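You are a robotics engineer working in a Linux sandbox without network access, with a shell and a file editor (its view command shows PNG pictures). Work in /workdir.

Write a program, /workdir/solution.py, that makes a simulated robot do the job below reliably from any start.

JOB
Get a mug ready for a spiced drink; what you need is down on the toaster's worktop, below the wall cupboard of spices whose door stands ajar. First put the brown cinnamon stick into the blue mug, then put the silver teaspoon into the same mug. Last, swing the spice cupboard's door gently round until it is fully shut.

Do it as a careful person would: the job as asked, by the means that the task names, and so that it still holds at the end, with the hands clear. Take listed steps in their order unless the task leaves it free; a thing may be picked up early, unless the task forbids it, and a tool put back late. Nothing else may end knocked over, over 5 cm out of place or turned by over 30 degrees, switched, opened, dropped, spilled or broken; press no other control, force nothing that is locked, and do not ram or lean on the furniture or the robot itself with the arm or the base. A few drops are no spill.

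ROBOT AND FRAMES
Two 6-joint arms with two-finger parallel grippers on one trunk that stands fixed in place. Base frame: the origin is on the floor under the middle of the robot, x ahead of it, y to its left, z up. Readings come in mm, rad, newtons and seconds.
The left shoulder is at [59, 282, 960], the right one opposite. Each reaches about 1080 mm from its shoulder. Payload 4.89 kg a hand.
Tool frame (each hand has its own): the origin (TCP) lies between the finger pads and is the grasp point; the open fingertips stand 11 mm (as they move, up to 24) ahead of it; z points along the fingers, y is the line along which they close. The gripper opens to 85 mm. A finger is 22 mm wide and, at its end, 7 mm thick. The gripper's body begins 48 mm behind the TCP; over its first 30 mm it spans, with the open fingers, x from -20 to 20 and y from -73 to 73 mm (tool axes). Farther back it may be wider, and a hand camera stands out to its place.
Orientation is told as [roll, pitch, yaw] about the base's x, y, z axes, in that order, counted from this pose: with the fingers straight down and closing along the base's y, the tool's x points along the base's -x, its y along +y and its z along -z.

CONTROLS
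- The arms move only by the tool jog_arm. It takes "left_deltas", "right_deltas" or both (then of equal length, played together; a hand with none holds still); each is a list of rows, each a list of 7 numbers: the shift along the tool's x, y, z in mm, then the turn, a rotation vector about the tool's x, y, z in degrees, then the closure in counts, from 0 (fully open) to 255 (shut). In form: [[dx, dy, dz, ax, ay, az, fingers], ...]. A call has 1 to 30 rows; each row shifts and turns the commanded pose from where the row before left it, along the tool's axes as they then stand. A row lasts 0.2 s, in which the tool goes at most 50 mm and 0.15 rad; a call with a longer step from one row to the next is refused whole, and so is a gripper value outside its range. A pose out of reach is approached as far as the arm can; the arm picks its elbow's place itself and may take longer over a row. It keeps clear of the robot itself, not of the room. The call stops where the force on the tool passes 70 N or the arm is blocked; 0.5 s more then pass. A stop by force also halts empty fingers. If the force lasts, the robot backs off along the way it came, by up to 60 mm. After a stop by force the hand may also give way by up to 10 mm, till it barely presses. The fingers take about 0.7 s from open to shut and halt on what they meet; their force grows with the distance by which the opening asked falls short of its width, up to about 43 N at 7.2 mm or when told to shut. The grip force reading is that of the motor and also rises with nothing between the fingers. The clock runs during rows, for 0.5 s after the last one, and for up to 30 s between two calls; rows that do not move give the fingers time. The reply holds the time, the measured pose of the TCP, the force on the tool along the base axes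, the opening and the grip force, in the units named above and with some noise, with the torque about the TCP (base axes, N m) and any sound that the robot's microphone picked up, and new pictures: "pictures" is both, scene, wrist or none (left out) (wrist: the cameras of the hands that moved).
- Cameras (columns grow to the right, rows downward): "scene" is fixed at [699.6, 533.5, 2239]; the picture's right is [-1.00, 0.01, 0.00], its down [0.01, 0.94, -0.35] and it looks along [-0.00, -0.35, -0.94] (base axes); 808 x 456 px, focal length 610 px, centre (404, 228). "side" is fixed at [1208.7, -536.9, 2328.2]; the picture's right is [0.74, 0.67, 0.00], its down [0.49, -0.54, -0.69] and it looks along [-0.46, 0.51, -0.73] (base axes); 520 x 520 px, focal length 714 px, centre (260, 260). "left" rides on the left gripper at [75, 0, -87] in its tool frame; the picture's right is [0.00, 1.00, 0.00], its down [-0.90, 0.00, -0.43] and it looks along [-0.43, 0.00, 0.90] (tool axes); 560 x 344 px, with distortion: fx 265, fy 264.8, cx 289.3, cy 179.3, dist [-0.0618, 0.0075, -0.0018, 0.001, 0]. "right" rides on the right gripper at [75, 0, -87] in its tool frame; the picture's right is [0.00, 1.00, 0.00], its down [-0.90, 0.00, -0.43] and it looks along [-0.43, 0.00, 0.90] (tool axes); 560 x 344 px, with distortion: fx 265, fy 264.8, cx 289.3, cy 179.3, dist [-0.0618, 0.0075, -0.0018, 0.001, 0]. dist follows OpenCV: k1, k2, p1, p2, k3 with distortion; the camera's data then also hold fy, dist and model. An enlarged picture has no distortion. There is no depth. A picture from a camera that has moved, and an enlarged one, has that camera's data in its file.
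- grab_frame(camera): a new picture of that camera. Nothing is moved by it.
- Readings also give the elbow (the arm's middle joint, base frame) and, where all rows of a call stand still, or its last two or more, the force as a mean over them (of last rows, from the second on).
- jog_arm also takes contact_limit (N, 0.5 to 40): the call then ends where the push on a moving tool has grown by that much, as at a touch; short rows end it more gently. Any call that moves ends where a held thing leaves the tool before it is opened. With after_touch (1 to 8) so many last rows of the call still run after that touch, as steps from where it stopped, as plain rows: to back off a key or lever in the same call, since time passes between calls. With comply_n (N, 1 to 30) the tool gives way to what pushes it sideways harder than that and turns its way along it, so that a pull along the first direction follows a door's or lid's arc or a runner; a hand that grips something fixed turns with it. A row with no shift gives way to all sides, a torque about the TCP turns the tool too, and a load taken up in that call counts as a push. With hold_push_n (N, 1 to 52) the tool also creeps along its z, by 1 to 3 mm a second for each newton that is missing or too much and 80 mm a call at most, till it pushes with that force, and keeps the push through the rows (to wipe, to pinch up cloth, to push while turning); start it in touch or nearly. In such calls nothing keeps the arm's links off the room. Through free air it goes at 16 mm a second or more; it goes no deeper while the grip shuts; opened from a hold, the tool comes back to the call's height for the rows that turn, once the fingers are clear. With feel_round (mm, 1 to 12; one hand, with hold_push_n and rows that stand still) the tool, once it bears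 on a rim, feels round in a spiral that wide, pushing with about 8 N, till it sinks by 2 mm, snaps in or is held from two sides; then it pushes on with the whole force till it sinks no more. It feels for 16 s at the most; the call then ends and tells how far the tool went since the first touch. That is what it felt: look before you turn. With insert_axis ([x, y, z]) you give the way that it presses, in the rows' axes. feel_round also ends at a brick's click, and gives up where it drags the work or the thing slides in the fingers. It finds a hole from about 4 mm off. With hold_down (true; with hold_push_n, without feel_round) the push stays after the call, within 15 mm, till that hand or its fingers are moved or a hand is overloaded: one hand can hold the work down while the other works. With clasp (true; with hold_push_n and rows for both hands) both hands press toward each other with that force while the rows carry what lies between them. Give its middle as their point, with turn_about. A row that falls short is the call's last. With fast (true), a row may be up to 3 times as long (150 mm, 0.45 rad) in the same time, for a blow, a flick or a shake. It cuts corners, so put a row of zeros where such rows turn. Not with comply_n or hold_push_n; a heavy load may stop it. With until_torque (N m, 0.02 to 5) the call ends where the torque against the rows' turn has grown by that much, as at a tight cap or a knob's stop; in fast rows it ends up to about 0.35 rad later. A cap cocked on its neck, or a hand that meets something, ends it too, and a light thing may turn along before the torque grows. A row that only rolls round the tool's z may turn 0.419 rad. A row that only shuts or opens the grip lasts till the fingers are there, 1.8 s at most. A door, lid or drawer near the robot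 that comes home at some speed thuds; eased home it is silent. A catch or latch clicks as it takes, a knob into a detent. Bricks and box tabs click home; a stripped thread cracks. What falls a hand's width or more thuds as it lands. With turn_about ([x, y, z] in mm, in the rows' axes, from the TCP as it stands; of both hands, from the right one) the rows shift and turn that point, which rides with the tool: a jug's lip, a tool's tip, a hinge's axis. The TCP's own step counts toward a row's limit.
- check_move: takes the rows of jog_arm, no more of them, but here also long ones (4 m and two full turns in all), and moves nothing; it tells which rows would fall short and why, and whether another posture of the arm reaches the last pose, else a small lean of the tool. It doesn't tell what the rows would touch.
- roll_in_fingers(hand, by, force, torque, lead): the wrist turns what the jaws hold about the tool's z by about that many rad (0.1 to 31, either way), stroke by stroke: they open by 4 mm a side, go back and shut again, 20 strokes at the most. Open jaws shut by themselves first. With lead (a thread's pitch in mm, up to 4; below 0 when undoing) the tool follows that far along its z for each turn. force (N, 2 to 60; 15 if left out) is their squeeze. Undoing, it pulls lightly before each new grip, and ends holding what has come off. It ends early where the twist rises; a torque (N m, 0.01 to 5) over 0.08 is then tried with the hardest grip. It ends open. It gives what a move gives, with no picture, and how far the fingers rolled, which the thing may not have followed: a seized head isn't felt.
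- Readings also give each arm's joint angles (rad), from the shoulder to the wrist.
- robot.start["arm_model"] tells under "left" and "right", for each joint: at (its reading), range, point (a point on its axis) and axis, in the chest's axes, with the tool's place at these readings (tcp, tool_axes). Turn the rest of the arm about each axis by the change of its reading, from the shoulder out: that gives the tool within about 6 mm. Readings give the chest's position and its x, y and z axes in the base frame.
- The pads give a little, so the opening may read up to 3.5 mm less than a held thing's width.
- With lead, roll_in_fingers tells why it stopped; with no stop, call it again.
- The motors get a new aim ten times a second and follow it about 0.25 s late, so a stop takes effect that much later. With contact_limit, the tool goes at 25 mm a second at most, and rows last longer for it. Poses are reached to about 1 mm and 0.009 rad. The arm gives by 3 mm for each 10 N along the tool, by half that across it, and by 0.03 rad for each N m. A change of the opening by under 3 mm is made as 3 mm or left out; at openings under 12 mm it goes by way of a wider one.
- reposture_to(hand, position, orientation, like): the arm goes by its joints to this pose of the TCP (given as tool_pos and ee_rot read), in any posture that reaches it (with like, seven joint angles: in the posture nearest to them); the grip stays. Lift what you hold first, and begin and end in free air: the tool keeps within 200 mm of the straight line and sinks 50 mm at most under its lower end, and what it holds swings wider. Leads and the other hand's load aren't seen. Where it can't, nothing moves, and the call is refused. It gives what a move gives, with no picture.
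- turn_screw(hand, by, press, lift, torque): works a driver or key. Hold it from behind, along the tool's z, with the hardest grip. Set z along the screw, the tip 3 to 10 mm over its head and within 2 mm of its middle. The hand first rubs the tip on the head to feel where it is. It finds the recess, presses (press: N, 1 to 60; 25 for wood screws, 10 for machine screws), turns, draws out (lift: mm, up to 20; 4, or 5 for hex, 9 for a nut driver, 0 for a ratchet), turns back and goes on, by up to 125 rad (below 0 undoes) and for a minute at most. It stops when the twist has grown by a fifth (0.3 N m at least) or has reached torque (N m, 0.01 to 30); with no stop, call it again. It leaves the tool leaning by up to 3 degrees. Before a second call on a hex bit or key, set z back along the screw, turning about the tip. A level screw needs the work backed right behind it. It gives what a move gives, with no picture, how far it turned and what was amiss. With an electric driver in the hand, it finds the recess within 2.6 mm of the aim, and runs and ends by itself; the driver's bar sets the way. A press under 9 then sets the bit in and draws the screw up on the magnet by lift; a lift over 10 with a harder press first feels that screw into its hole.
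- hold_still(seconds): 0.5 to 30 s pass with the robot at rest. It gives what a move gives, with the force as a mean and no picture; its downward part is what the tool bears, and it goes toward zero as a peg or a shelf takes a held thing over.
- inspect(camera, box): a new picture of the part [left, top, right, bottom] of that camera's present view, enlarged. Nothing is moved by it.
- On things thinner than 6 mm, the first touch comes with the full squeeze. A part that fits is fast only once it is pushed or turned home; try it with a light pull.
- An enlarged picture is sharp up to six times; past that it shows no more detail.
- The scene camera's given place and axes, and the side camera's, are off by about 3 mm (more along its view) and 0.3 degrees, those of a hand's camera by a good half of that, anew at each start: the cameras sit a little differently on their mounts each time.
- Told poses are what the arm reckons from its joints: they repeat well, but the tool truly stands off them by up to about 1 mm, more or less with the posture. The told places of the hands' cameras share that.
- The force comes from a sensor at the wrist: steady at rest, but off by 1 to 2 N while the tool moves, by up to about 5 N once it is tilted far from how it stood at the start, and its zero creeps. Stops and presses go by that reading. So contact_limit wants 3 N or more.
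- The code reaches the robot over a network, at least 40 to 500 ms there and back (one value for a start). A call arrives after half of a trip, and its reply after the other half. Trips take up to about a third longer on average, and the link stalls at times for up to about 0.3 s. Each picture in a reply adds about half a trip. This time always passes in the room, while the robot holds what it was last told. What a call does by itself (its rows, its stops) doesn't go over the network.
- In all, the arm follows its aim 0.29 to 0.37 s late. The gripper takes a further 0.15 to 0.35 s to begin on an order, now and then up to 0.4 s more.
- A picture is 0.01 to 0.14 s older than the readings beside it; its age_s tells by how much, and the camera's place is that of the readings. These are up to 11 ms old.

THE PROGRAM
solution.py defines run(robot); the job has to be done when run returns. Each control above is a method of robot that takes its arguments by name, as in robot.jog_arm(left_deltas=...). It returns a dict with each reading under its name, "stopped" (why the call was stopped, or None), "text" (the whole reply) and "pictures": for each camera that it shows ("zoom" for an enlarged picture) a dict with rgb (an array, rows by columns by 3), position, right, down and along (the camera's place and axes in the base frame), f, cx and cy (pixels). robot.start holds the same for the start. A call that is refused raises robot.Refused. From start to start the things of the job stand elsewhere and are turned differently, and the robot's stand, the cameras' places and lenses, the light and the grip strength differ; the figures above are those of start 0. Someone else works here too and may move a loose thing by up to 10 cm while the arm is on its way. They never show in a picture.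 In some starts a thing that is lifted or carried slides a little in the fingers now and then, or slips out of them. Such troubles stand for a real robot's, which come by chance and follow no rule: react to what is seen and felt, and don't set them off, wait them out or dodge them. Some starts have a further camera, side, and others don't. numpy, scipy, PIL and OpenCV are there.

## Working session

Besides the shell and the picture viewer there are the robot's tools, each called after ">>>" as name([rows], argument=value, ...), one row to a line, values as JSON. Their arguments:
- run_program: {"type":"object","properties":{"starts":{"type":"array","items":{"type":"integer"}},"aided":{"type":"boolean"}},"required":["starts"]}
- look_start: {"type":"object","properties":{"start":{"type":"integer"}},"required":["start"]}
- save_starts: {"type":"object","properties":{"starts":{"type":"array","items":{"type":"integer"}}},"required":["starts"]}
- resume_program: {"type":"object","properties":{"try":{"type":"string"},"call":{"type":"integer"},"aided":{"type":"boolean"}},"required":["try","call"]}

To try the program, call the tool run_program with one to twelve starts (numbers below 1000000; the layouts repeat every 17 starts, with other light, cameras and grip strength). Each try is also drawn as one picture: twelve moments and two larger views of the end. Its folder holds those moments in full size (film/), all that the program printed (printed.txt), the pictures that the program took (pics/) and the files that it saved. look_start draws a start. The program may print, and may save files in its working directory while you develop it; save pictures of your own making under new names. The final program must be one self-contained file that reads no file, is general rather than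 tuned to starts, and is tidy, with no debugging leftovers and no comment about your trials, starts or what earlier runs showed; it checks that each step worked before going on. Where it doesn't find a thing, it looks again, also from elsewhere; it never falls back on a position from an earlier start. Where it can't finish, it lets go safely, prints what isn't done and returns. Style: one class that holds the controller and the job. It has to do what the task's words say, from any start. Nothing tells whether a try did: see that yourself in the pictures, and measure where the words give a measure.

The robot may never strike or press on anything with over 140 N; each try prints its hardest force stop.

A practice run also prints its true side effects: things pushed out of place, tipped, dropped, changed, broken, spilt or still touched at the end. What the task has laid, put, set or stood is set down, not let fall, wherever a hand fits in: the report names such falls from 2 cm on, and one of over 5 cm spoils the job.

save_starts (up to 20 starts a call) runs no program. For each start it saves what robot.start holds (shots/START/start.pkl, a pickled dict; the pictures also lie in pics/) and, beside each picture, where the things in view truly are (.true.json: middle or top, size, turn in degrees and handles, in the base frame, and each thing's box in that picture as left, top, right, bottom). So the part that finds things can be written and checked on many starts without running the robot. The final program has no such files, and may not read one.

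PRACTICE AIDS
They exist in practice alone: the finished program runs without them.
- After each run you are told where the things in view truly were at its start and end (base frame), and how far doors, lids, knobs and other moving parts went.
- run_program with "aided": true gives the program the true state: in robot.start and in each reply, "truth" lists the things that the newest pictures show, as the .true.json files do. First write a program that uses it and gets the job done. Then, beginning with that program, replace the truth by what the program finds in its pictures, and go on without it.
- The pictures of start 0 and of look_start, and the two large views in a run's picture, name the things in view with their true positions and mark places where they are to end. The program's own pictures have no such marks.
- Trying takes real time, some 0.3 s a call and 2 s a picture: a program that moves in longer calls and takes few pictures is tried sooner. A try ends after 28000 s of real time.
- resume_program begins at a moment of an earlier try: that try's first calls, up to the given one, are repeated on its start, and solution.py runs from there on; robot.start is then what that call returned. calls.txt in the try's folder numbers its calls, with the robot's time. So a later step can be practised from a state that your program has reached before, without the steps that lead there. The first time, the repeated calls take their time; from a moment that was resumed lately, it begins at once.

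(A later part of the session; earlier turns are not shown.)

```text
truly, parts that move: spice cupboard door turns from 0 (shut) to 100 (open) degrees: 35 at the start, 35 to 35 on the way, 35 at the end; cooker front right burner knob turns from 0 (shut) to 170 (open) degrees: 0 at the start, 0 to 0 on the way, 0 at the end; dishwasher program dial turns from 0 (shut) to 240 (open) degrees: 0 at the start, 0 to 0 on the way, 0 at the end; dishwasher power button slides from 0 (shut) to 2 (open) mm: -0 at the start, -0 to -0 on the way, -0 at the end; toaster lever slides from 0 (shut) to 76 (open) mm: -0 at the start, -0 to -0 on the way, -0 at the end; cooker back right burner knob turns from 0 (shut) to 170 (open) degrees: -0 at the start, -0 to -0 on the way, -0 at the end; dishwasher start button slides from 0 (shut) to 2 (open) mm: -0 at the start, -0 to -0 on the way, -0 at the end; cooker back left burner knob turns from 0 (shut) to 170 (open) degrees: -0 at the start, -0 to -0 on the way, -0 at the end
2 turn 0 steep 62 swing 0 short 0 shift 15
t31.7 25 [ 628.  388. 1108.] [-3. 12.] w 9.6 20.3   HELD d [1. 0. 0.] tilt 0
   over
t34.3 8 [ 619.  389. 1071.] [-3. 12.] w 9.6 20.4   HELD d [ 0. -0.  0.] tilt 0
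   half
t40.3 25 [612. 389. 998.] [-3. 12.] w 9.6 20.5   HELD d [1. 1. 0.] tilt 0
t41.7 7 [612. 389. 998.] [-3. 12.] w 9.6 20.6 stopped in row 3 (left hand): the force on the tool changed by as much as was asked; the c  HELD d [1. 1. 0.] tilt -1
   CHANGED cinnamon stick [610.0, 390.0, 951.0] -3.0 -> [615.0, 389.0, 948.0] -3.0 52
t43.0 1 [612. 389. 998.] [-3. 12.] w 19.9 0.0   
t46.6 14 [ 628.  389. 1106.] [-3. 12.] w 19.9 0.1   
   out
{'name': 'cinnamon stick', 'centre': [615.0, 389.0, 948.0], 'size': [75.0, 11.0, 9.0], 'yaw': -3.0, 'tilt': 52, 'foot_top_z': [916.0, 981.0]}
t50.1 10 [ 632.  266. 1092.] [10. 40.] w 19.9 0.0   
   survey
teaspoon [ 26.   0.  16. -20.   0.   0.  84.]
t57.2 18 [635. 197. 989.] [-63.  10.] w 30.0 0.1   
t61.6 18 [677. 170. 977.] [-135.  -20.] w 30.0 0.0   
   hover
t64.2 8 [676. 170. 940.] [-135.  -20.] w 30.0 0.0   
t67.5 13 [676. 170. 936.] [-135.  -20.] w 30.0 0.1 stopped in row 13 (left hand): the force on the tool changed by as much as was asked; the   
t68.7 2 [676. 170. 938.] [-135.  -19.] w 30.0 0.1   
t70.2 1 [676. 170. 938.] [-135.  -19.] w 12.0 39.7   HELD d [0. 0. 1.] tilt 0
t72.6 8 [677. 170. 977.] [-135.  -20.] w 12.0 39.4   HELD d [-0.  0.  1.] tilt 1
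far 45 wall 13.2 turn 0 steep 69 swing 0 short 0 shift 18
t77.8 18 [ 560.  225. 1039.] [-69.  17.] w 12.0 39.8   HELD d [ 1. -0.  1.] tilt -1
t82.1 18 [ 627.  389. 1145.] [-3. 49.] w 12.0 40.0   HELD d [0. 1. 1.] tilt -1
   over
t84.7 8 [ 617.  389. 1108.] [-3. 49.] w 12.0 39.4   HELD d [0. 0. 2.] tilt -1
   half
   CHANGED cinnamon stick [615.0, 389.0, 948.0] -3.0 -> [618.0, 389.0, 950.0] -4.0 58
t90.7 25 [ 610.  389. 1036.] [-4. 49.] w 12.0 39.8   HELD d [0. 1. 1.] tilt -1
t92.4 7 [ 610.  389. 1035.] [-3. 49.] w 12.0 39.7 stopped in row 5 (left hand): the force on the tool changed by as much as was asked; the c  HELD d [0. 0. 0.] tilt -1
   CHANGED teaspoon [615.0, 389.0, 980.0] -4.0 -> [621.0, 390.0, 974.0] -3.0 56
t94.4 1 [ 610.  389. 1035.] [-3. 49.] w 19.6 0.1   
t98.0 14 [ 628.  388. 1145.] [-3. 49.] w 19.6 0.0   
   out
{'name': 'teaspoon', 'centre': [621.0, 390.0, 974.0], 'size': [135.0, 26.0, 6.0], 'yaw': -3.0, 'tilt': 56, 'foot_top_z': [916.0, 1032.0], 'handles': [[632.0, 390.0, 991.0]]}
t101.6 11 [ 619.  388. 1072.] [-3. 10.] w 84.8 0.1   
   check

start 6: the program ran to its end; ended at 96 s after 40 calls; force stops 0; side effects: none; picture: runs/009_start6/film.png
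truly, at the start (base frame, mm): cinnamon stick middle [727.0, 315.0, 914.0], turned -55.0 degrees; tea mug top [681.0, 452.0, 916.0], turned 27.0 degrees; teaspoon middle [777.0, 160.0, 913.0], turned -150.0 degrees; spice cupboard door middle [855.0, 260.0, 1673.0], turned to 35.0 degrees (shut 0.0, open 100.0); blue mug middle [698.0, 460.0, 956.0], turned 27.0 degrees; cooker front right burner knob middle [435.0, 389.0, 818.0], turned to 0.0 degrees (shut 0.0, open 170.0)
truly, at the end (base frame, mm): cinnamon stick middle [681.0, 454.0, 941.0], turned 15.0 degrees; tea mug top [681.0, 452.0, 916.0], turned 27.0 degrees; teaspoon middle [695.0, 455.0, 982.0], turned 3.0 degrees; spice cupboard door middle [855.0, 260.0, 1673.0], turned to 35.0 degrees (shut 0.0, open 100.0); blue mug middle [698.0, 460.0, 956.0], turned 27.0 degrees; bean jar middle [838.0, 647.0, 1027.0], turned -60.0 degrees; toaster middle [960.0, 461.0, 1005.0], turned 45.0 degrees; toaster lever middle [982.0, 439.0, 1036.0], slid to -0.0 (shut 0.0, open 76.0); turmeric jar middle [870.0, 559.0, 1365.0], turned -68.0 degrees; bag of onions middle [672.0, 806.0, 990.0], turned -135.0 degrees; paprika jar middle [855.0, 621.0, 1365.0], turned -42.0 degrees; dishwasher power button middle [528.0, 323.0, 771.0], slid to -0.0 (shut 0.0, open 2.0); dishwasher program dial middle [592.0, 246.0, 777.0], turned to 0.0 degrees (shut 0.0, open 240.0); cooker front right burner knob middle [435.0, 389.0, 818.0], turned to 0.0 degrees (shut 0.0, open 170.0); toaster cord middle [1046.0, 597.0, 944.0]; turmeric jar middle [911.0, 600.0, 1365.0], turned -38.0 degrees
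truly, parts that move: spice cupboard door turns from 0 (shut) to 100 (open) degrees: 35 at the start, 35 to 35 on the way, 35 at the end; cooker front right burner knob turns from 0 (shut) to 170 (open) degrees: 0 at the start, 0 to 0 on the way, 0 at the end; dishwasher program dial turns from 0 (shut) to 240 (open) degrees: 0 at the start, 0 to 0 on the way, 0 at the end; dishwasher power button slides from 0 (shut) to 2 (open) mm: -0 at the start, -0 to -0 on the way, -0 at the end; toaster lever slides from 0 (shut) to 76 (open) mm: -0 at the start, -0 to -0 on the way, -0 at the end; cooker back right burner knob turns from 0 (shut) to 170 (open) degrees: -0 at the start, -0 to -0 on the way, -0 at the end; dishwasher start button slides from 0 (shut) to 2 (open) mm: -0 at the start, -0 to -0 on the way, -0 at the end; cooker back left burner knob turns from 0 (shut) to 170 (open) degrees: -0 at the start, -0 to -0 on the way, -0 at the end
42.] w 10.0 22.8   HELD d [ 0. -1.  0.] tilt -0
far 55 wall 9.3 turn 0 steep 56 swing 0 short 7 shift 21
t27.1 22 [ 703.  453. 1102.] [ 3. 14.] w 10.0 23.1   HELD d [ 0. -1.  0.] tilt -0
   over
t29.2 7 [ 694.  452. 1069.] [ 3. 14.] w 10.0 22.1   HELD d [ 0. -0.  0.] tilt 0
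   half
t34.8 24 [ 684.  451. 1001.] [ 3. 14.] w 10.0 22.6   HELD d [-1. -1.  0.] tilt -0
t36.9 7 [683. 452. 997.] [ 3. 14.] w 10.0 22.8   HELD d [-0. -0.  1.] tilt -0
   CHANGED cinnamon stick [680.0, 451.0, 952.0] 3.0 -> [681.0, 452.0, 941.0] 11.0 34
t38.1 1 [683. 452. 997.] [ 3. 14.] w 20.0 0.0   
t41.6 14 [ 706.  453. 1102.] [ 3. 14.] w 20.0 0.1   
   out
{'name': 'cinnamon stick', 'centre': [681.0, 453.0, 940.0], 'size': [75.0, 11.0, 9.0], 'yaw': 14.0, 'tilt': 33, 'foot_top_z': [916.0, 965.0]}
t45.3 12 [ 630.  266. 1092.] [10. 40.] w 20.0 0.1   
   survey
teaspoon [ 28.   0.  16. -20.   0.   0.  78.]
t52.3 19 [685. 181. 982.] [-71.  12.] w 30.0 0.1   
t56.8 19 [734. 135. 978.] [-150.  -20.] w 30.0 0.0   
   hover
t59.2 8 [734. 136. 941.] [-150.  -20.] w 30.0 0.2   
t62.4 14 [733. 135. 935.] [-150.  -20.] w 30.0 0.1 stopped in row 13 (left hand): the force on the tool changed by as much as was asked; the   
t63.5 2 [733. 135. 937.] [-150.  -20.] w 30.0 0.0   
t64.8 1 [734. 135. 937.] [-150.  -20.] w 11.9 40.0   HELD d [0. 0. 1.] tilt 1
t67.0 8 [734. 135. 977.] [-150.  -20.] w 11.9 39.3   HELD d [ 1. -0.  1.] tilt 1
far 53 wall 13.2 turn 0 steep 69 swing 0 short 0 shift 18
t72.9 22 [ 637.  173. 1014.] [-53.   8.] w 11.9 39.7   HELD d [ 1. -1.  2.] tilt -0
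t78.0 22 [ 701.  452. 1144.] [ 3. 49.] w 11.9 40.6   HELD d [ 0. -2.  1.] tilt -0
   over
t80.4 8 [ 690.  452. 1109.] [ 3. 49.] w 11.9 40.1   HELD d [ 0. -1.  2.] tilt -1
   half
t85.8 25 [ 682.  451. 1045.] [ 3. 49.] w 11.9 39.8 stopped in row 24 (left hand): the force on the tool changed by as much as was asked; the   HELD d [ 2. -0. -4.] tilt -6
t87.4 19 [ 682.  451. 1044.] [ 3. 49.] w 11.9 40.0 stopped in row 5 (left hand): the force on the tool changed by as much as was asked; the c  HELD d [ 2. -0. -3.] tilt -6
   CHANGED teaspoon [683.0, 451.0, 990.0] 3.0 -> [695.0, 455.0, 982.0] 3.0 50
t88.7 1 [ 682.  451. 1044.] [ 3. 49.] w 19.7 0.1   
t92.4 15 [ 701.  452. 1145.] [ 3. 49.] w 19.7 0.0   
   out
{'name': 'teaspoon', 'centre': [695.0, 455.0, 982.0], 'size': [135.0, 26.0, 6.0], 'yaw': 3.0, 'tilt': 50, 'foot_top_z': [928.0, 1037.0], 'handles': [[707.0, 456.0, 998.0]]}
t96.2 13 [ 711.  452. 1068.] [3. 0.] w 84.8 0.0   
   check

start 7: the program ran to its end; ended at 112 s after 41 calls; force stops 0; side effects: none; picture: runs/009_start7/film.png
truly, at the start (base frame, mm): cinnamon stick middle [844.0, 320.0, 914.0], turned -19.0 degrees; tea mug top [680.0, 433.0, 916.0], turned 176.0 degrees; teaspoon middle [796.0, 204.0, 913.0], turned 130.0 degrees; spice cupboard door middle [820.0, 295.0, 1673.0], turned to 35.0 degrees (shut 0.0, open 100.0); blue mug middle [661.0, 435.0, 956.0], turned 176.0 degrees; cooker front right burner knob middle [400.0, 424.0, 818.0], turned to 0.0 degrees (shut 0.0, open 170.0)
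truly, at the end (base frame, mm): cinnamon stick middle [680.0, 434.0, 941.0], turned 162.0 degrees; teaspoon middle [694.0, 432.0, 982.0], turned -3.0 degrees; spice cupboard door middle [820.0, 295.0, 1673.0], turned to 35.0 degrees (shut 0.0, open 100.0); blue mug middle [661.0, 435.0, 956.0], turned 176.0 degrees; bean jar middle [803.0, 682.0, 1027.0], turned -60.0 degrees; toaster middle [925.0, 496.0, 1005.0], turned 45.0 degrees; toaster lever middle [947.0, 474.0, 1036.0], slid to -0.0 (shut 0.0, open 76.0); turmeric jar middle [834.0, 594.0, 1365.0], turned -68.0 degrees; cumin jar middle [877.0, 553.0, 1365.0], turned -45.0 degrees; paprika jar middle [819.0, 657.0, 1365.0], turned -42.0 degrees; dishwasher program dial middle [557.0, 282.0, 777.0], turned to 0.0 degrees (shut 0.0, open 240.0); cooker front right burner knob middle [400.0, 424.0, 818.0], turned to 0.0 degrees (shut 0.0, open 170.0); turmeric jar middle [876.0, 636.0, 1365.0], turned -38.0 degrees; cumin jar middle [917.0, 594.0, 1365.0], turned -52.0 degrees; cooker back right burner knob middle [356.0, 468.0, 818.0], turned to -0.0 degrees (shut 0.0, open 170.0); paprika jar middle [861.0, 698.0, 1365.0], turned -38.0 degrees
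truly, parts that move: spice cupboard door turns from 0 (shut) to 100 (open) degrees: 35 at the start, 35 to 35 on the way, 35 at the end; cooker front right burner knob turns from 0 (shut) to 170 (open) degrees: 0 at the start, 0 to 0 on the way, 0 at the end; dishwasher program dial turns from 0 (shut) to 240 (open) degrees: 0 at the start, 0 to 0 on the way, 0 at the end; toaster lever slides from 0 (shut) to 76 (open) mm: -0 at the start, -0 to -0 on the way, -0 at the end; dishwasher start button slides from 0 (shut) to 2 (open) mm: -0 at the start, -0 to -0 on the way, -0 at the end; cooker back right burner knob turns from 0 (shut) to 170 (open) degrees: -0 at the start, -0 to -0 on the way, -0 at the end
1.  1.] tilt 1
far 39 wall 10.3 turn -15 steep 56 swing 0 short 14 shift 21
t33.1 21 [ 760.  378. 1050.] [ 70. -16.] w 10.4 9.2   HELD d [-0. -0.  1.] tilt -1
t38.3 21 [ 701.  429. 1100.] [-14.  22.] w 10.4 9.4   HELD d [2. 0. 1.] tilt -0
   over
t41.2 7 [ 691.  431. 1068.] [-14.  22.] w 10.4 9.1   HELD d [2. 0. 1.] tilt -0
   half
t47.0 22 [ 681.  433. 1004.] [-14.  22.] w 10.4 9.1   HELD d [2. 1. 2.] tilt -1
t49.0 5 [ 680.  433. 1002.] [-14.  22.] w 10.4 8.4   HELD d [1. 1. 2.] tilt -0
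   CHANGED cinnamon stick [679.0, 434.0, 958.0] 168.0 -> [680.0, 434.0, 940.0] 163.0 33
t50.6 1 [ 680.  433. 1001.] [-14.  22.] w 20.0 0.0   
t54.2 13 [ 702.  428. 1100.] [-14.  22.] w 20.0 0.0   
   out
{'name': 'cinnamon stick', 'centre': [680.0, 434.0, 940.0], 'size': [75.0, 11.0, 9.0], 'yaw': 163.0, 'tilt': 33, 'foot_top_z': [916.0, 965.0]}
t58.5 12 [ 598.  295. 1091.] [12. 40.] w 20.0 0.0   
   survey
teaspoon [ 26.   0.  16. -20.   0.   0.  44.]
t68.2 28 [764. 243. 977.] [130. -20.] w 30.0 0.0   
   hover
t71.2 8 [764. 242. 941.] [130. -20.] w 30.0 0.2   
t74.5 14 [764. 242. 936.] [130. -20.] w 30.0 0.4 stopped in row 13 (left hand): the force on the tool changed by as much as was asked; the   
t75.9 2 [764. 242. 938.] [130. -20.] w 30.0 0.1   
t77.4 1 [764. 242. 938.] [130. -20.] w 12.0 28.1   HELD d [-0. -1.  1.] tilt 1
t80.0 8 [764. 242. 977.] [130. -20.] w 12.0 28.5   HELD d [-1. -0.  1.] tilt -0
far 49 wall 13.2 turn 0 steep 69 swing 0 short 0 shift 18
t85.6 19 [ 705.  435. 1074.] [58. -9.] w 12.0 28.8   HELD d [-0.  1.  2.] tilt 0
t90.3 19 [ 700.  434. 1145.] [ 1. 49.] w 12.0 28.5   HELD d [1. 2. 2.] tilt -1
   over
t93.4 8 [ 691.  434. 1108.] [ 1. 49.] w 12.0 28.8   HELD d [1. 2. 2.] tilt -0
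   half
t99.5 25 [ 683.  434. 1045.] [ 1. 49.] w 12.0 29.1 stopped in row 24 (left hand): the force on the tool changed by as much as was asked; the   HELD d [ 3.  1. -3.] tilt -7
t101.3 19 [ 683.  434. 1045.] [ 1. 49.] w 12.0 28.8 stopped in row 5 (left hand): the force on the tool changed by as much as was asked; the c  HELD d [ 3.  1. -3.] tilt -7
   CHANGED teaspoon [683.0, 435.0, 990.0] 1.0 -> [694.0, 432.0, 982.0] -3.0 50
t103.4 1 [ 683.  434. 1045.] [ 1. 49.] w 20.0 0.1   
t107.4 15 [ 700.  434. 1144.] [ 1. 49.] w 20.0 0.1   
   out
{'name': 'teaspoon', 'centre': [694.0, 432.0, 982.0], 'size': [135.0, 26.0, 6.0], 'yaw': -3.0, 'tilt': 50, 'foot_top_z': [928.0, 1036.0], 'handles': [[706.0, 431.0, 998.0]]}
t111.3 10 [ 640.  433. 1122.] [ 1. 20.] w 85.2 0.0   
   check

start 8: the program ran to its end; ended at 95 s after 38 calls; force stops 0; side effects: none; picture: runs/009_start8/film.png
truly, at the start (base frame, mm): cinnamon stick middle [603.0, 269.0, 914.0], turned 39.0 degrees; tea mug top [677.0, 494.0, 916.0], turned -176.0 degrees; teaspoon middle [760.0, 224.0, 913.0], turned -35.0 degrees; spice cupboard door middle [820.0, 295.0, 1673.0], turned to 35.0 degrees (shut 0.0, open 100.0); blue mug middle [658.0, 493.0, 956.0], turned -176.0 degrees; cooker front right burner knob middle [400.0, 424.0, 818.0], turned to 0.0 degrees (shut 0.0, open 170.0)
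truly, at the end (base frame, mm): cinnamon stick middle [677.0, 497.0, 941.0], turned 14.0 degrees; tea mug top [677.0, 494.0, 916.0], turned -176.0 degrees; teaspoon middle [691.0, 498.0, 982.0], turned 13.0 degrees; spice cupboard door middle [820.0, 295.0, 1673.0], turned to 35.0 degrees (shut 0.0, open 100.0); blue mug middle [658.0, 493.0, 956.0], turned -176.0 degrees; bean jar middle [803.0, 682.0, 1027.0], turned -60.0 degrees; toaster middle [925.0, 496.0, 1005.0], turned 45.0 degrees; turmeric jar middle [834.0, 594.0, 1365.0], turned -68.0 degrees; cumin jar middle [877.0, 553.0, 1365.0], turned -45.0 degrees; toaster cord middle [1011.0, 633.0, 944.0]; paprika jar middle [819.0, 657.0, 1365.0], turned -42.0 degrees; bag of onions middle [637.0, 841.0, 990.0], turned -135.0 degrees; oregano jar middle [916.0, 515.0, 1365.0], turned -33.0 degrees; toaster browning dial middle [1045.0, 418.0, 948.0], turned to 100.0 degrees (shut 0.0, open 250.0); turmeric jar middle [876.0, 636.0, 1365.0], turned -38.0 degrees; cumin jar middle [917.0, 594.0, 1365.0], turned -52.0 degrees
truly, parts that move: spice cupboard door turns from 0 (shut) to 100 (open) degrees: 35 at the start, 35 to 35 on the way, 35 at the end; cooker front right burner knob turns from 0 (shut) to 170 (open) degrees: 0 at the start, 0 to 0 on the way, 0 at the end; dishwasher program dial turns from 0 (shut) to 240 (open) degrees: 0 at the start, 0 to 0 on the way, 0 at the end; dishwasher start button slides from 0 (shut) to 2 (open) mm: -0 at the start, -0 to -0 on the way, -0 at the end; cooker back right burner knob turns from 0 (shut) to 170 (open) degrees: -0 at the start, -0 to -0 on the way, -0 at the end; toaster browning dial turns from 0 (shut) to 250 (open) degrees: 100 at the start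, 100 to 100 on the way, 100 at the end
nd): the force on the tool changed by as much as was asked; the   
t17.3 2 [636. 296. 936.] [ 39. -50.] w 29.9 0.0   
t19.7 1 [636. 296. 936.] [ 39. -50.] w 10.1 24.2   HELD d [-1.  0. -0.] tilt -0
t22.4 8 [635. 296. 974.] [ 39. -50.] w 10.1 23.8   HELD d [-2.  0.  0.] tilt 1
far 61 wall 7.2 turn 0 steep 62 swing 0 short 0 shift 15
t27.5 18 [ 696.  496. 1107.] [ 7. 11.] w 10.1 24.3   HELD d [-1.  1.  0.] tilt 1
   over
t30.1 8 [ 688.  496. 1070.] [ 7. 12.] w 10.1 24.1   HELD d [-0. -0. -0.] tilt -0
   half
t36.1 25 [682. 494. 999.] [ 7. 12.] w 10.1 24.3   HELD d [-0. -0.  1.] tilt -0
t37.6 7 [682. 494. 999.] [ 6. 12.] w 10.1 24.4 stopped in row 4 (left hand): the force on the tool changed by as much as was asked; the c  HELD d [-0. -0.  1.] tilt -0
   CHANGED cinnamon stick [681.0, 494.0, 951.0] 8.0 -> [677.0, 497.0, 942.0] 14.0 36
t39.1 1 [682. 494. 999.] [ 6. 12.] w 20.2 0.1   
t42.9 15 [ 696.  496. 1107.] [ 7. 12.] w 20.2 0.0   
   out
{'name': 'cinnamon stick', 'centre': [677.0, 497.0, 942.0], 'size': [75.0, 11.0, 9.0], 'yaw': 14.0, 'tilt': 36, 'foot_top_z': [916.0, 967.0]}
t47.0 13 [ 598.  294. 1092.] [12. 40.] w 20.2 0.1   
   survey
teaspoon [ 24.   0.  16. -10.   0.   0.  24.]
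t54.3 17 [796. 198. 976.] [-35. -10.] w 29.9 0.1   
   hover
t56.9 8 [797. 198. 940.] [-35. -10.] w 29.9 0.0   
t59.7 14 [797. 198. 936.] [-35. -10.] w 29.9 0.0 stopped in row 11 (left hand): the force on the tool changed by as much as was asked; the   
t60.9 2 [797. 198. 938.] [-35. -10.] w 29.9 0.1   
t62.6 1 [797. 198. 938.] [-35. -10.] w 11.9 43.7   HELD d [ 0. -0.  2.] tilt 1
t65.0 8 [797. 198. 976.] [-35. -10.] w 11.9 44.1   HELD d [-0.  0.  2.] tilt 1
far 63 wall 13.2 turn 0 steep 69 swing 0 short 0 shift 18
t71.2 23 [ 695.  496. 1140.] [ 7. 59.] w 11.9 44.0   HELD d [1. 0. 1.] tilt -1
   over
t73.8 8 [ 687.  495. 1104.] [ 7. 59.] w 11.9 43.8   HELD d [1. 0. 1.] tilt -1
   half
t79.3 25 [ 678.  494. 1044.] [ 7. 59.] w 0.0 35.3 stopped in row 23 (left hand): the force on the tool changed by as much as was asked; the   HELD d [ 7.  2. 13.] tilt -19
t85.2 25 [ 680.  495. 1026.] [ 7. 59.] w 0.0 34.9   HELD d [-8.  2.  2.] tilt -19
t86.6 1 [ 680.  495. 1026.] [ 7. 59.] w 20.2 0.0   
t90.4 15 [ 696.  495. 1140.] [ 7. 59.] w 20.2 0.1   
   out
{'name': 'teaspoon', 'centre': [691.0, 498.0, 982.0], 'size': [135.0, 26.0, 6.0], 'yaw': 13.0, 'tilt': 50, 'foot_top_z': [928.0, 1036.0], 'handles': [[703.0, 501.0, 998.0]]}
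t95.0 15 [ 708.  498. 1068.] [ 7. -0.] w 85.3 0.1   
   check
```

```bash
cd /workdir && ls && cat core.py
```

```text
core.py
exp1.py
exp2.py
kin.py
lib.py
mont.py
ov.py
pics
runs
shots
solution.py
start0
summ.py
t1.py
v
"""Put the cinnamon stick and then the teaspoon into the blue mug, and shut the spice cupboard.

A pose is (x, y, z, heading, lean): the TCP, the way the hand faces, and how far the fingers are
raised from straight down toward that way. The pads always stay upright, so a thing gripped by its
tail with a leaning hand hangs tip down once the hand leans the other way.
Lengths are in mm, angles in rad.
"""
from itertools import product
from math import comb

import cv2
import numpy as np
from scipy.optimize import minimize
from scipy.spatial.transform import Rotation

UP = np.array([0.0, 0.0, 1.0])
RISE = np.array([0.0, 0.0, 1.0, 0.0, 0.0])

# The kitchen, measured from the worktop's corner by the cooker: u along the front edge, w to the wall.
TOP = 910.0
WORKTOP = np.array([500.0, 345.0])
HINGE = np.array([545.0, 345.0])
DOOR_WIDTH, DOOR_THICK, DOOR_FOOT, DOOR_HEAD = 517.0, 18.0, 1310.0, 2036.0
FURNITURE = np.array([
    [[132, 345, TOP], [460, 530, 1100]],     # toaster
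    [[-8, 415, TOP], [100, 525, 1165]],      # jar
    [[20, 360, 1240], [550, 700, 2100]],     # spice cupboard
    [[-620, 310, 1440], [22, 700, 2100]],    # hood
    [[-620, -60, 0], [-5, 700, 930]],        # cooker
    [[-620, 300, TOP], [-60, 700, 1090]],    # pans on its back burners
    [[-620, 640, 0], [1500, 800, 2400]],     # wall
])
DOOR_PARTS = np.array([
    [[0, -DOOR_THICK, DOOR_FOOT], [DOOR_WIDTH, 0, DOOR_HEAD]],
    [[461, 0, 1340], [481, 36, 1595]],       # handle
])

MUG_RADIUS, MUG_WALL, MUG_FLOOR, MUG_RIM, MUG_HANDLE = 39.0, 4.0, TOP + 6, TOP + 92, 78.0
STICK, SPOON = "cinnamon stick", "teaspoon"
LENGTH = {STICK: 75.0, SPOON: 135.0}
AXIS_HEIGHT = {STICK: 4.5, SPOON: 4.0}
# Half width at distances from the end that goes into the mug first.
OUTLINE = {
    STICK: ([0, 75], [5.2, 5.2]),
    SPOON: ([0, 4, 12, 22, 32, 40, 46, 70, 100, 122, 131, 135], [1, 7, 11.5, 13, 11, 6, 2.6, 2.6, 4.5, 6, 5, 1]),
}
# Grips: distances from the tail, and leans of the hand in degrees with the best one first.
GRIPS = {STICK: ([7], [-50, -42, -34, -25, -15, 0]), SPOON: ([16, 26], [-20, -30, -10, 0, 10, 20])}

PAD_HALF, PAD_THICK, TIP = 11.0, 7.0, 24.5
SHUT, NARROW, WIDE = 0.0, 30.0, 85.0


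class Trouble(Exception):
    """A step did not work out."""


class SpicedMug:
    """The controller of one arm and the job that it does."""

    def __init__(self, robot):
        self.robot = robot
        self.state = robot.start
        self.rng = np.random.default_rng(0)
        self.hand = "left"
        self.gap = WIDE
        self.heading = 0.0
        self.load = None
        self.corner = self.room = None
        self.door = None
        self.mug = self.mug_handle = None
        self.lying = {}
        self.read_arm()

    # ---------------------------------------------------------------- arm and hand

    def read_arm(self):
        """Take the link lengths from the arm's model."""
        model = self.state["arm_model"][self.hand]
        chest = np.array(self.state["chest position"])
        point, across = np.array(model["point"]), np.array(model["axis"][1])
        offset = (point - point[0]) @ across
        flat = point - np.outer(offset, across)
        self.base = chest + point[0]
        self.upper_side, self.fore_side, self.wrist_side = offset[2], offset[3], offset[5]
        self.upper = np.linalg.norm(flat[3] - flat[2])
        self.fore = np.linalg.norm(flat[4] - flat[3])
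        down = np.array(model["tool_axes"][2])
        self.link = np.linalg.norm(np.cross(point[6] - point[5], down))
        self.tool = (np.array(model["tcp"]) - point[5]) @ down

    @staticmethod
    def way(angle):
        """Level unit vectors at these angles."""
        return np.stack([np.cos(angle), np.sin(angle), np.zeros_like(angle)], -1)

    @staticmethod
    def wrap(angle):
        return (angle + np.pi) % (2 * np.pi) - np.pi

    @classmethod
    def axes(cls, poses):
        """The tool's x, y and z, as rows."""
        ahead, lean = cls.way(poses[..., 3]), poses[..., 4:5]
        return np.stack([-np.cos(lean) * ahead - np.sin(lean) * UP, np.cross(UP, ahead),
                         np.sin(lean) * ahead - np.cos(lean) * UP], -2)

    def reading(self, name):
        return np.array(self.state[f"{self.hand}_{name}"], float)

    def tool_axes(self):
        return (Rotation.from_euler("xyz", self.reading("ee_rot")).as_matrix() * [-1, 1, -1]).T

    def pose(self):
        """The measured pose, with the heading counted through from the last one."""
        _, y, z = self.tool_axes()
        heading = self.heading + self.wrap(np.arctan2(-y[0], y[1]) - self.heading)
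        return np.array([*self.reading("tool_pos"), heading, np.arctan2(z @ self.way(heading), -z[2])])

    def arm_balls(self, poses, axes):
        """Balls that cover the arm, and how much play the joints have left (degrees)."""
        wrist = poses[:, :3] - self.tool * axes[:, 2]
        reach = wrist - self.base
        span = np.maximum(np.hypot(reach[:, 0], reach[:, 1]), abs(self.wrist_side) + 1)
        yaw = np.arctan2(reach[:, 1], reach[:, 0]) - np.arcsin(self.wrist_side / span)
        ahead, across = self.way(yaw), self.way(yaw + np.pi / 2)
        link = np.cross(axes[:, 2], across)
        bend = np.linalg.norm(link, axis=1)
        link /= np.maximum(bend, 1e-6)[:, None]
        knuckle = wrist - self.link * link
        out, high = ((knuckle - self.base) * ahead).sum(1), knuckle[:, 2] - self.base[2]
        far = np.hypot(out, high)
        lift = np.arctan2(high, out) + np.arccos(
            np.clip((self.upper ** 2 + far ** 2 - self.fore ** 2) / (2 * self.upper * far), -1, 1))
        elbow = self.base + self.upper * (np.cos(lift)[:, None] * ahead + np.sin(lift)[:, None] * UP)
        fore_end = knuckle + (self.fore_side - self.wrist_side) * across
        twist = np.arctan2((link * axes[:, 1]).sum(1) * -1, -(link * axes[:, 0]).sum(1))
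        twist = poses[:, 3] - yaw + self.wrap(twist - poses[:, 3] + yaw)
        play = np.min([4 * (168 - np.degrees(abs(twist))), 2 * (np.degrees(np.arcsin(np.minimum(bend, 1))) - 20),
                       self.upper + self.fore - 5 - far, far - 250], 0)
        centres = [wrist + (knuckle - wrist) * t for t in (0.4, 0.8, 1.22)]
        centres += [knuckle + (fore_end - knuckle) * t for t in (0.35, 0.7, 1.1)]
        centres += [fore_end + (elbow + self.fore_side * across - fore_end) * t for t in np.linspace(0, 1, 9)]
        centres += [elbow + self.upper_side * across]
        return np.stack(centres, 1), np.array([46] * 13 + [55, 65, 75]), play

    @staticmethod
    def hand_balls(gap):
        """Balls (x, y, z, radius) that cover the hand, in the tool frame."""
        half = gap / 2
        back = 13 * (max(half - 5, 0) / 37.5) ** 2
        finger = [(x, half + y, z - back, r) for x in (-1, 1) for x, y, z, r in (
            (6 * x, 3.5, 19, 6.5), (5.5 * x, 5, 8, 7.5), (5 * x, 6, -3, 8), (5 * x, 9, -14, 10),
            (10 * x, 7, -27, 11), (5 * x, 24, -23, 10.5))]
        finger += [(0, 39 + 0.6 * half, -42, 15), (0, 54 + 0.2 * half, -63, 15), (0, 12 + half / 2, -52, 22),
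                   (0, 22, -82, 25)]
        body = [(0, 0, z, 43) for z in (-118, -150, -185, -222, -262)]
        body += [(-40, 0, -100, 28), (80, 0, -98, 21), (52, 0, -112, 12)]
        return np.array(finger + [(x, -y, z, r) for x, y, z, r in finger] + body)

    @staticmethod
    def thing_balls(name, tip, tail):
        """Balls that cover the stick or the spoon, given in a frame whose y runs across it."""
        at = np.linspace(5, LENGTH[name] - 5, int(LENGTH[name] / 9))
        side = np.maximum(np.interp(at, *OUTLINE[name]) - 5.5, 0)
        line = tip + np.outer(at / LENGTH[name], tail - tip)
        wide = side > 1
        shift = np.outer(side[wide], [0, 1, 0])
        centres = np.vstack([line[~wide], line[wide] + shift, line[wide] - shift])
        return np.c_[centres, np.full(len(centres), 5.5)]

    # ---------------------------------------------------------------- the room

    def to_room(self, points):
        return (points - self.corner) @ self.room.T

    def from_room(self, u, w, z):
        return self.corner + np.stack(np.broadcast_arrays(u, w, z), -1) @ self.room

    def door_axes(self, angle):
        """Rows: from the hinge to the free edge, out of the door's face, and up."""
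        cos, sin = np.cos(angle), np.sin(angle)
        return np.array([[-cos, -sin, 0], [sin, -cos, 0], [0, 0, 1]]) @ self.room

    @staticmethod
    def box_distance(points, boxes):
        """Signed distance to the nearest of some upright boxes."""
        parts = [np.ascontiguousarray(points[..., i], np.float32) for i in range(3)]
        nearest = np.inf
        for low, high in np.asarray(boxes, np.float32):
            x, y, z = (np.maximum(a - part, part - b) for a, b, part in zip(low, high, parts))
            outside = np.sqrt(np.maximum(x, 0) ** 2 + np.maximum(y, 0) ** 2 + np.maximum(z, 0) ** 2)
            nearest = np.minimum(nearest, outside + np.minimum(np.maximum(np.maximum(x, y), z), 0))
        return nearest

    def door_distance(self, points, angle):
        return self.box_distance((points - self.from_room(*HINGE, 0.0)) @ self.door_axes(angle).T, DOOR_PARTS)

    def mug_distance(self, points, hollow):
        """Distance to the mug's wall, or to the whole mug with what may stand in it."""
        offset = points - self.mug
        radius = np.hypot(offset[..., 0], offset[..., 1])
        out = abs(radius - MUG_RADIUS + MUG_WALL / 2) - MUG_WALL / 2 if hollow else radius - MUG_RADIUS
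        over = points[..., 2] - MUG_RIM
        body = np.hypot(np.maximum(out, 0), np.maximum(over, 0)) + np.minimum(np.maximum(out, over), 0)
        if self.mug_handle is None:
            handle = np.hypot(np.maximum(abs(radius - 60) - 18, 0), np.maximum(over + 8, 0))
        else:
            local = offset @ np.array([self.way(self.mug_handle), self.way(self.mug_handle + np.pi / 2), UP]).T
            handle = self.box_distance(local, [[[MUG_RADIUS, -10, TOP], [MUG_HANDLE, 10, MUG_RIM - 6]]])
        return np.minimum(body, handle)

    def clearance(self, poses, gap, load=None, hollow=False):
        """For each pose the room left to (furniture and joint limits, the mug, the worktop)."""
        shape, poses = poses.shape[:-1], poses.reshape(-1, 5)
        axes = self.axes(poses)
        balls = self.hand_balls(gap)
        if load is not None:
            balls = np.vstack([balls, self.thing_balls(*load)])
        arm, arm_radii, play = self.arm_balls(poses, axes)
        centres = np.concatenate([poses[:, None, :3] + balls[:, :3] @ axes, arm], 1)
        radii = np.r_[balls[:, 3], arm_radii]
        fixed = np.minimum(self.box_distance(self.to_room(centres), FURNITURE), self.door_distance(centres, self.door))
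        far = np.minimum((fixed - radii).min(1), play)
        mug = np.full(len(poses), 99.0) if self.mug is None else (self.mug_distance(centres, hollow) - radii).min(1)
        top = (centres[..., 2] - radii).min(1) - TOP
        return far.reshape(shape), mug.reshape(shape), top.reshape(shape)

    # ---------------------------------------------------------------- planning

    @staticmethod
    def curve(knots, count):
        """Poses along Bezier curves."""
        order, t = knots.shape[-2] - 1, np.linspace(0, 1, count)[:, None]
        k = np.arange(order + 1)
        return (np.array([comb(order, i) for i in k]) * t ** k * (1 - t) ** (order - k)) @ knots

    def plan(self, start, goal):
        """A smooth free path; what is carried stays low and well over the worktop."""
        def room_left(poses):
            return np.min(self.clearance(poses, self.gap, self.load), 0)

        ends = room_left(np.array([start, goal]))
        if ends[1] < 5:
            raise Trouble("no room for the arm where it should go")

        def wanted(poses, margin):
            tails = [end + 0.25 * np.linalg.norm((poses - pose) * [1, 1, 1, 150, 150], axis=-1)
                     for end, pose in zip(ends, (start, goal))]
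            return np.minimum(np.minimum(*tails), margin)

        def cost(knots):
            poses = self.curve(knots, 36)
            steps = np.linalg.norm(np.diff(poses, axis=1) * [1, 1, 1, 150, 200], axis=-1)
            lack = np.maximum(wanted(poses, 26) - room_left(poses), 0)
            toll = 1 + 0.15 * lack + 0.03 * lack ** 2
            if self.load is not None:
                middle = self.to_room(poses[..., :3] + (self.load[1] + self.load[2]) / 2 @ self.axes(poses))
                outside = np.maximum(abs(middle[..., :2] - WORKTOP / 2) - WORKTOP / 2 + 90, 0).sum(-1)
                toll += outside / 25 + (middle[..., 2] - TOP) / 60
            return ((steps + 3) * (toll[:, 1:] + toll[:, :-1])).sum(1)

        straight = np.linspace(start, goal, 6)
        size = min(1.0, np.linalg.norm((goal - start) * [1, 1, 1, 150, 150]) / 300 + 0.1)
        for boldness in (size, 1.0, 1.5, 2.0, 2.0):
            best, spread = straight, boldness * np.outer([0, 1, 1, 1, 1, 0], [110, 110, 110, 0.6, 0.5])
            mean = straight
            for _ in range(14):
                noise = self.rng.normal(size=(70, 6, 5)) + self.rng.normal(size=(70, 1, 5))
                knots = np.concatenate([[best], mean + 0.7 * noise * spread])
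                elite = knots[np.argsort(cost(knots))[:8]]
                best, mean, spread = elite[0], elite.mean(0), 0.45 * spread + 0.6 * elite.std(0)
            path = self.curve(best, 200)
            if (room_left(path) > wanted(path, 16) - 4).all():
                return path
        raise Trouble("no free way for the arm")

    def insertion(self, load):
        """The best path from over the mug to where the load's tip stands on its floor, and its cost."""
        name, tip, tail = load
        slant = np.arctan2(tip[0] - tail[0], tip[2] - tail[2])
        facing = np.arctan2(*(self.mug - self.base)[1::-1])

        def paths(turn, steep, swing, short, shift):
            turn, steep, swing, short, shift = (v[..., None] for v in np.broadcast_arrays(turn, steep, swing, short, shift))
            t = np.linspace(1, 0, 7)
            heading, lean = np.broadcast_arrays(facing + turn, slant + steep + swing * t - np.pi / 2)
            poses = np.concatenate([np.zeros(lean.shape + (3,)), heading[..., None], lean[..., None]], -1)
            height = (MUG_FLOOR + 2 + short) * (1 - t) + (MUG_RIM + 25) * t
            foot = self.mug - (shift * (1 - t ** 2))[..., None] * self.way(heading) + height[..., None] * UP
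            poses[..., :3] = foot - tip @ self.axes(poses)
            return poses

        steep, swing, short = np.array(list(product(np.radians([56, 62, 69, 76, 83, 90]),
                                                    np.radians([0, 20, 40]), [0, 7, 14]))).T[..., None]
        shifts = np.arange(-12, 25, 3.0)
        wall = self.clearance(paths(0.0, steep, swing, short, shifts), 18, load, hollow=True)[1].min(-1)
        shift = shifts[np.argmax(wall - 0.02 * abs(shifts), 1)][:, None]
        turn = np.radians(np.arange(-105, 106, 15))
        poses = paths(turn, steep, swing, short, shift)
        far, wall, top = (part.min(-1) for part in self.clearance(poses, 18, load, hollow=True))
        cost = (3 * np.maximum(9 - wall, 0) + np.maximum(30 - far, 0) + 4 * abs(turn) + 12 * steep + 6 * swing
                + 1.5 * short + 1e3 * ((far < 12) | (wall < 3)))
        best = np.unravel_index(np.argmin(cost), cost.shape)
        self.dbg = 'far %.0f wall %.1f turn %.0f steep %.0f swing %.0f short %d shift %d' % (far[best], wall[best], *np.degrees([turn[best[1]], steep[best[0],0], swing[best[0],0]]), short[best[0],0], shift[best[0],0])
        return poses[best], cost[best]

    def grasp_pose(self, name, tip, tail, inset, lean, skew=0.0):
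        """The pose with the pads' lowest corner on the worktop beside the thing, and the load that it gives."""
        along = (tail - tip) / np.linalg.norm(tail - tip)
        facing = np.arctan2(*(tail - self.base)[1::-1])
        pose = np.array([0, 0, 0, facing + self.wrap(np.arctan2(along[1], along[0]) + skew - facing), lean])
        axes = self.axes(pose)
        corner = np.array([np.clip(lean * 100, -PAD_HALF, PAD_HALF), 0, TIP])
        pose[:3] = tail - inset * along + TOP * UP - corner @ axes
        level = np.array([np.cos(lean), 0, -np.sin(lean)])
        held = corner + (AXIS_HEIGHT[name] - 1) * axes[:, 2]
        return pose, (name, held + (LENGTH[name] - inset) * level, held - inset * level)

    def choose_grip(self, name):
        """Grips that are free both at the thing and at the mug, the best first."""
        insets, leans = GRIPS[name]
        options = []
        for inset, lean in product(insets, np.radians(leans)):
            load = self.grasp_pose(name, *self.lying[name], inset, lean)[1]
            at_mug, mug_cost = self.insertion(load)
            for flip, skew, lap in product((False, True) if name == STICK else (False,),
                                           np.radians([0, -7, 7, -14, 14]), (0, -1, 1)):
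                pose = self.grasp_pose(name, *self.lying[name][::-1 if flip else 1], inset, lean, skew)[0]
                pose[3] += 2 * np.pi * lap
                far, mug, _ = self.clearance(pose + np.outer([0, 20, HOVER], RISE), NARROW)
                room = min(far.min(), mug.min() + 4)
                cost = (mug_cost + 1.5 * max(25 - room, 0) + 100 * abs(skew) + inset - insets[0]
                        + 25 * abs(lean - np.radians(leans[0])) + 5 * abs(pose[3] - at_mug[0, 3]))
                if room > 8 and cost < 1e3:
                    options.append((cost, flip, inset, lean, skew, lap, room))
        return sorted(options)

    def viewpoint(self, spot, distance, turns, leans=(0, 15, 30)):
        """A free pose from which the hand camera sees the spot clear of the fingers."""
        facing = np.arctan2(*(spot - self.base)[1::-1])
        turn, lean, away = np.array(list(product(np.radians(turns), np.radians(leans), (1, 1.15, 1.3)))).T
        poses = np.c_[np.zeros((len(turn), 3)), facing + turn, lean]
        poses[:, :3] = spot - (CAMERA + distance * away[:, None] * SIGHT)[:, None] .__matmul__(self.axes(poses))[:, 0]
        room = np.min(self.clearance(poses, self.gap, self.load), 0)
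        cost = 3 * np.maximum(40 - room, 0) + 20 * (abs(turn - turn[0]) + abs(lean - lean[0]) + away)
        return poses[np.argmin(cost)]

    # ---------------------------------------------------------------- moving

    def jog(self, rows, **options):
        self.state = self.robot.jog_arm(**{f"{self.hand}_deltas": rows}, **options)
        self.heading = self.pose()[3]
        return self.state["stopped"]

    def counts(self):
        return int(round(255 - 3 * self.gap))

    def set_gap(self, gap):
        self.gap = gap
        self.jog([[0, 0, 0, 0, 0, 0, self.counts()]])

    def follow(self, path, step=26.0, **options):
        """Go along a path in eased calls; tells why the arm stopped, if it did."""
        path = np.vstack([self.pose(), path])
        moves = np.diff(path, axis=0)
        lengths = np.maximum(np.linalg.norm(moves[:, :3], axis=1), 260 * np.linalg.norm(moves[:, 3:], axis=1))
        done = np.r_[0, np.cumsum(lengths + 1e-6)]
        calls = int(np.ceil(done[-1] / (26 * step)))
        count = int(np.ceil(done[-1] / calls / step)) + (4 if step > 8 else 0)
        pace = np.minimum(np.minimum(np.arange(count), np.arange(count)[::-1]) + 1, 3 if step > 8 else 1)
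        for call in range(calls):
            marks = done[-1] * (call + np.cumsum(pace) / pace.sum()) / calls
            place, axes, rows = self.reading("tool_pos"), self.tool_axes(), []
            for pose in np.stack([np.interp(marks, done, column) for column in path.T], 1):
                turn = Rotation.from_matrix(axes @ self.axes(pose).T).as_rotvec(degrees=True)
                rows.append([*map(float, axes @ (pose[:3] - place)), *map(float, turn), self.counts()])
                place, axes = pose[:3], self.axes(pose)
            self.heading = pose[3]
            stopped = self.jog(rows, **options)
            if stopped:
                return stopped
        return None


HOVER = 40.0
CAMERA, SIGHT = np.array([75.0, 0.0, -87.0]), np.array([-0.22, 0.0, 0.975])
```

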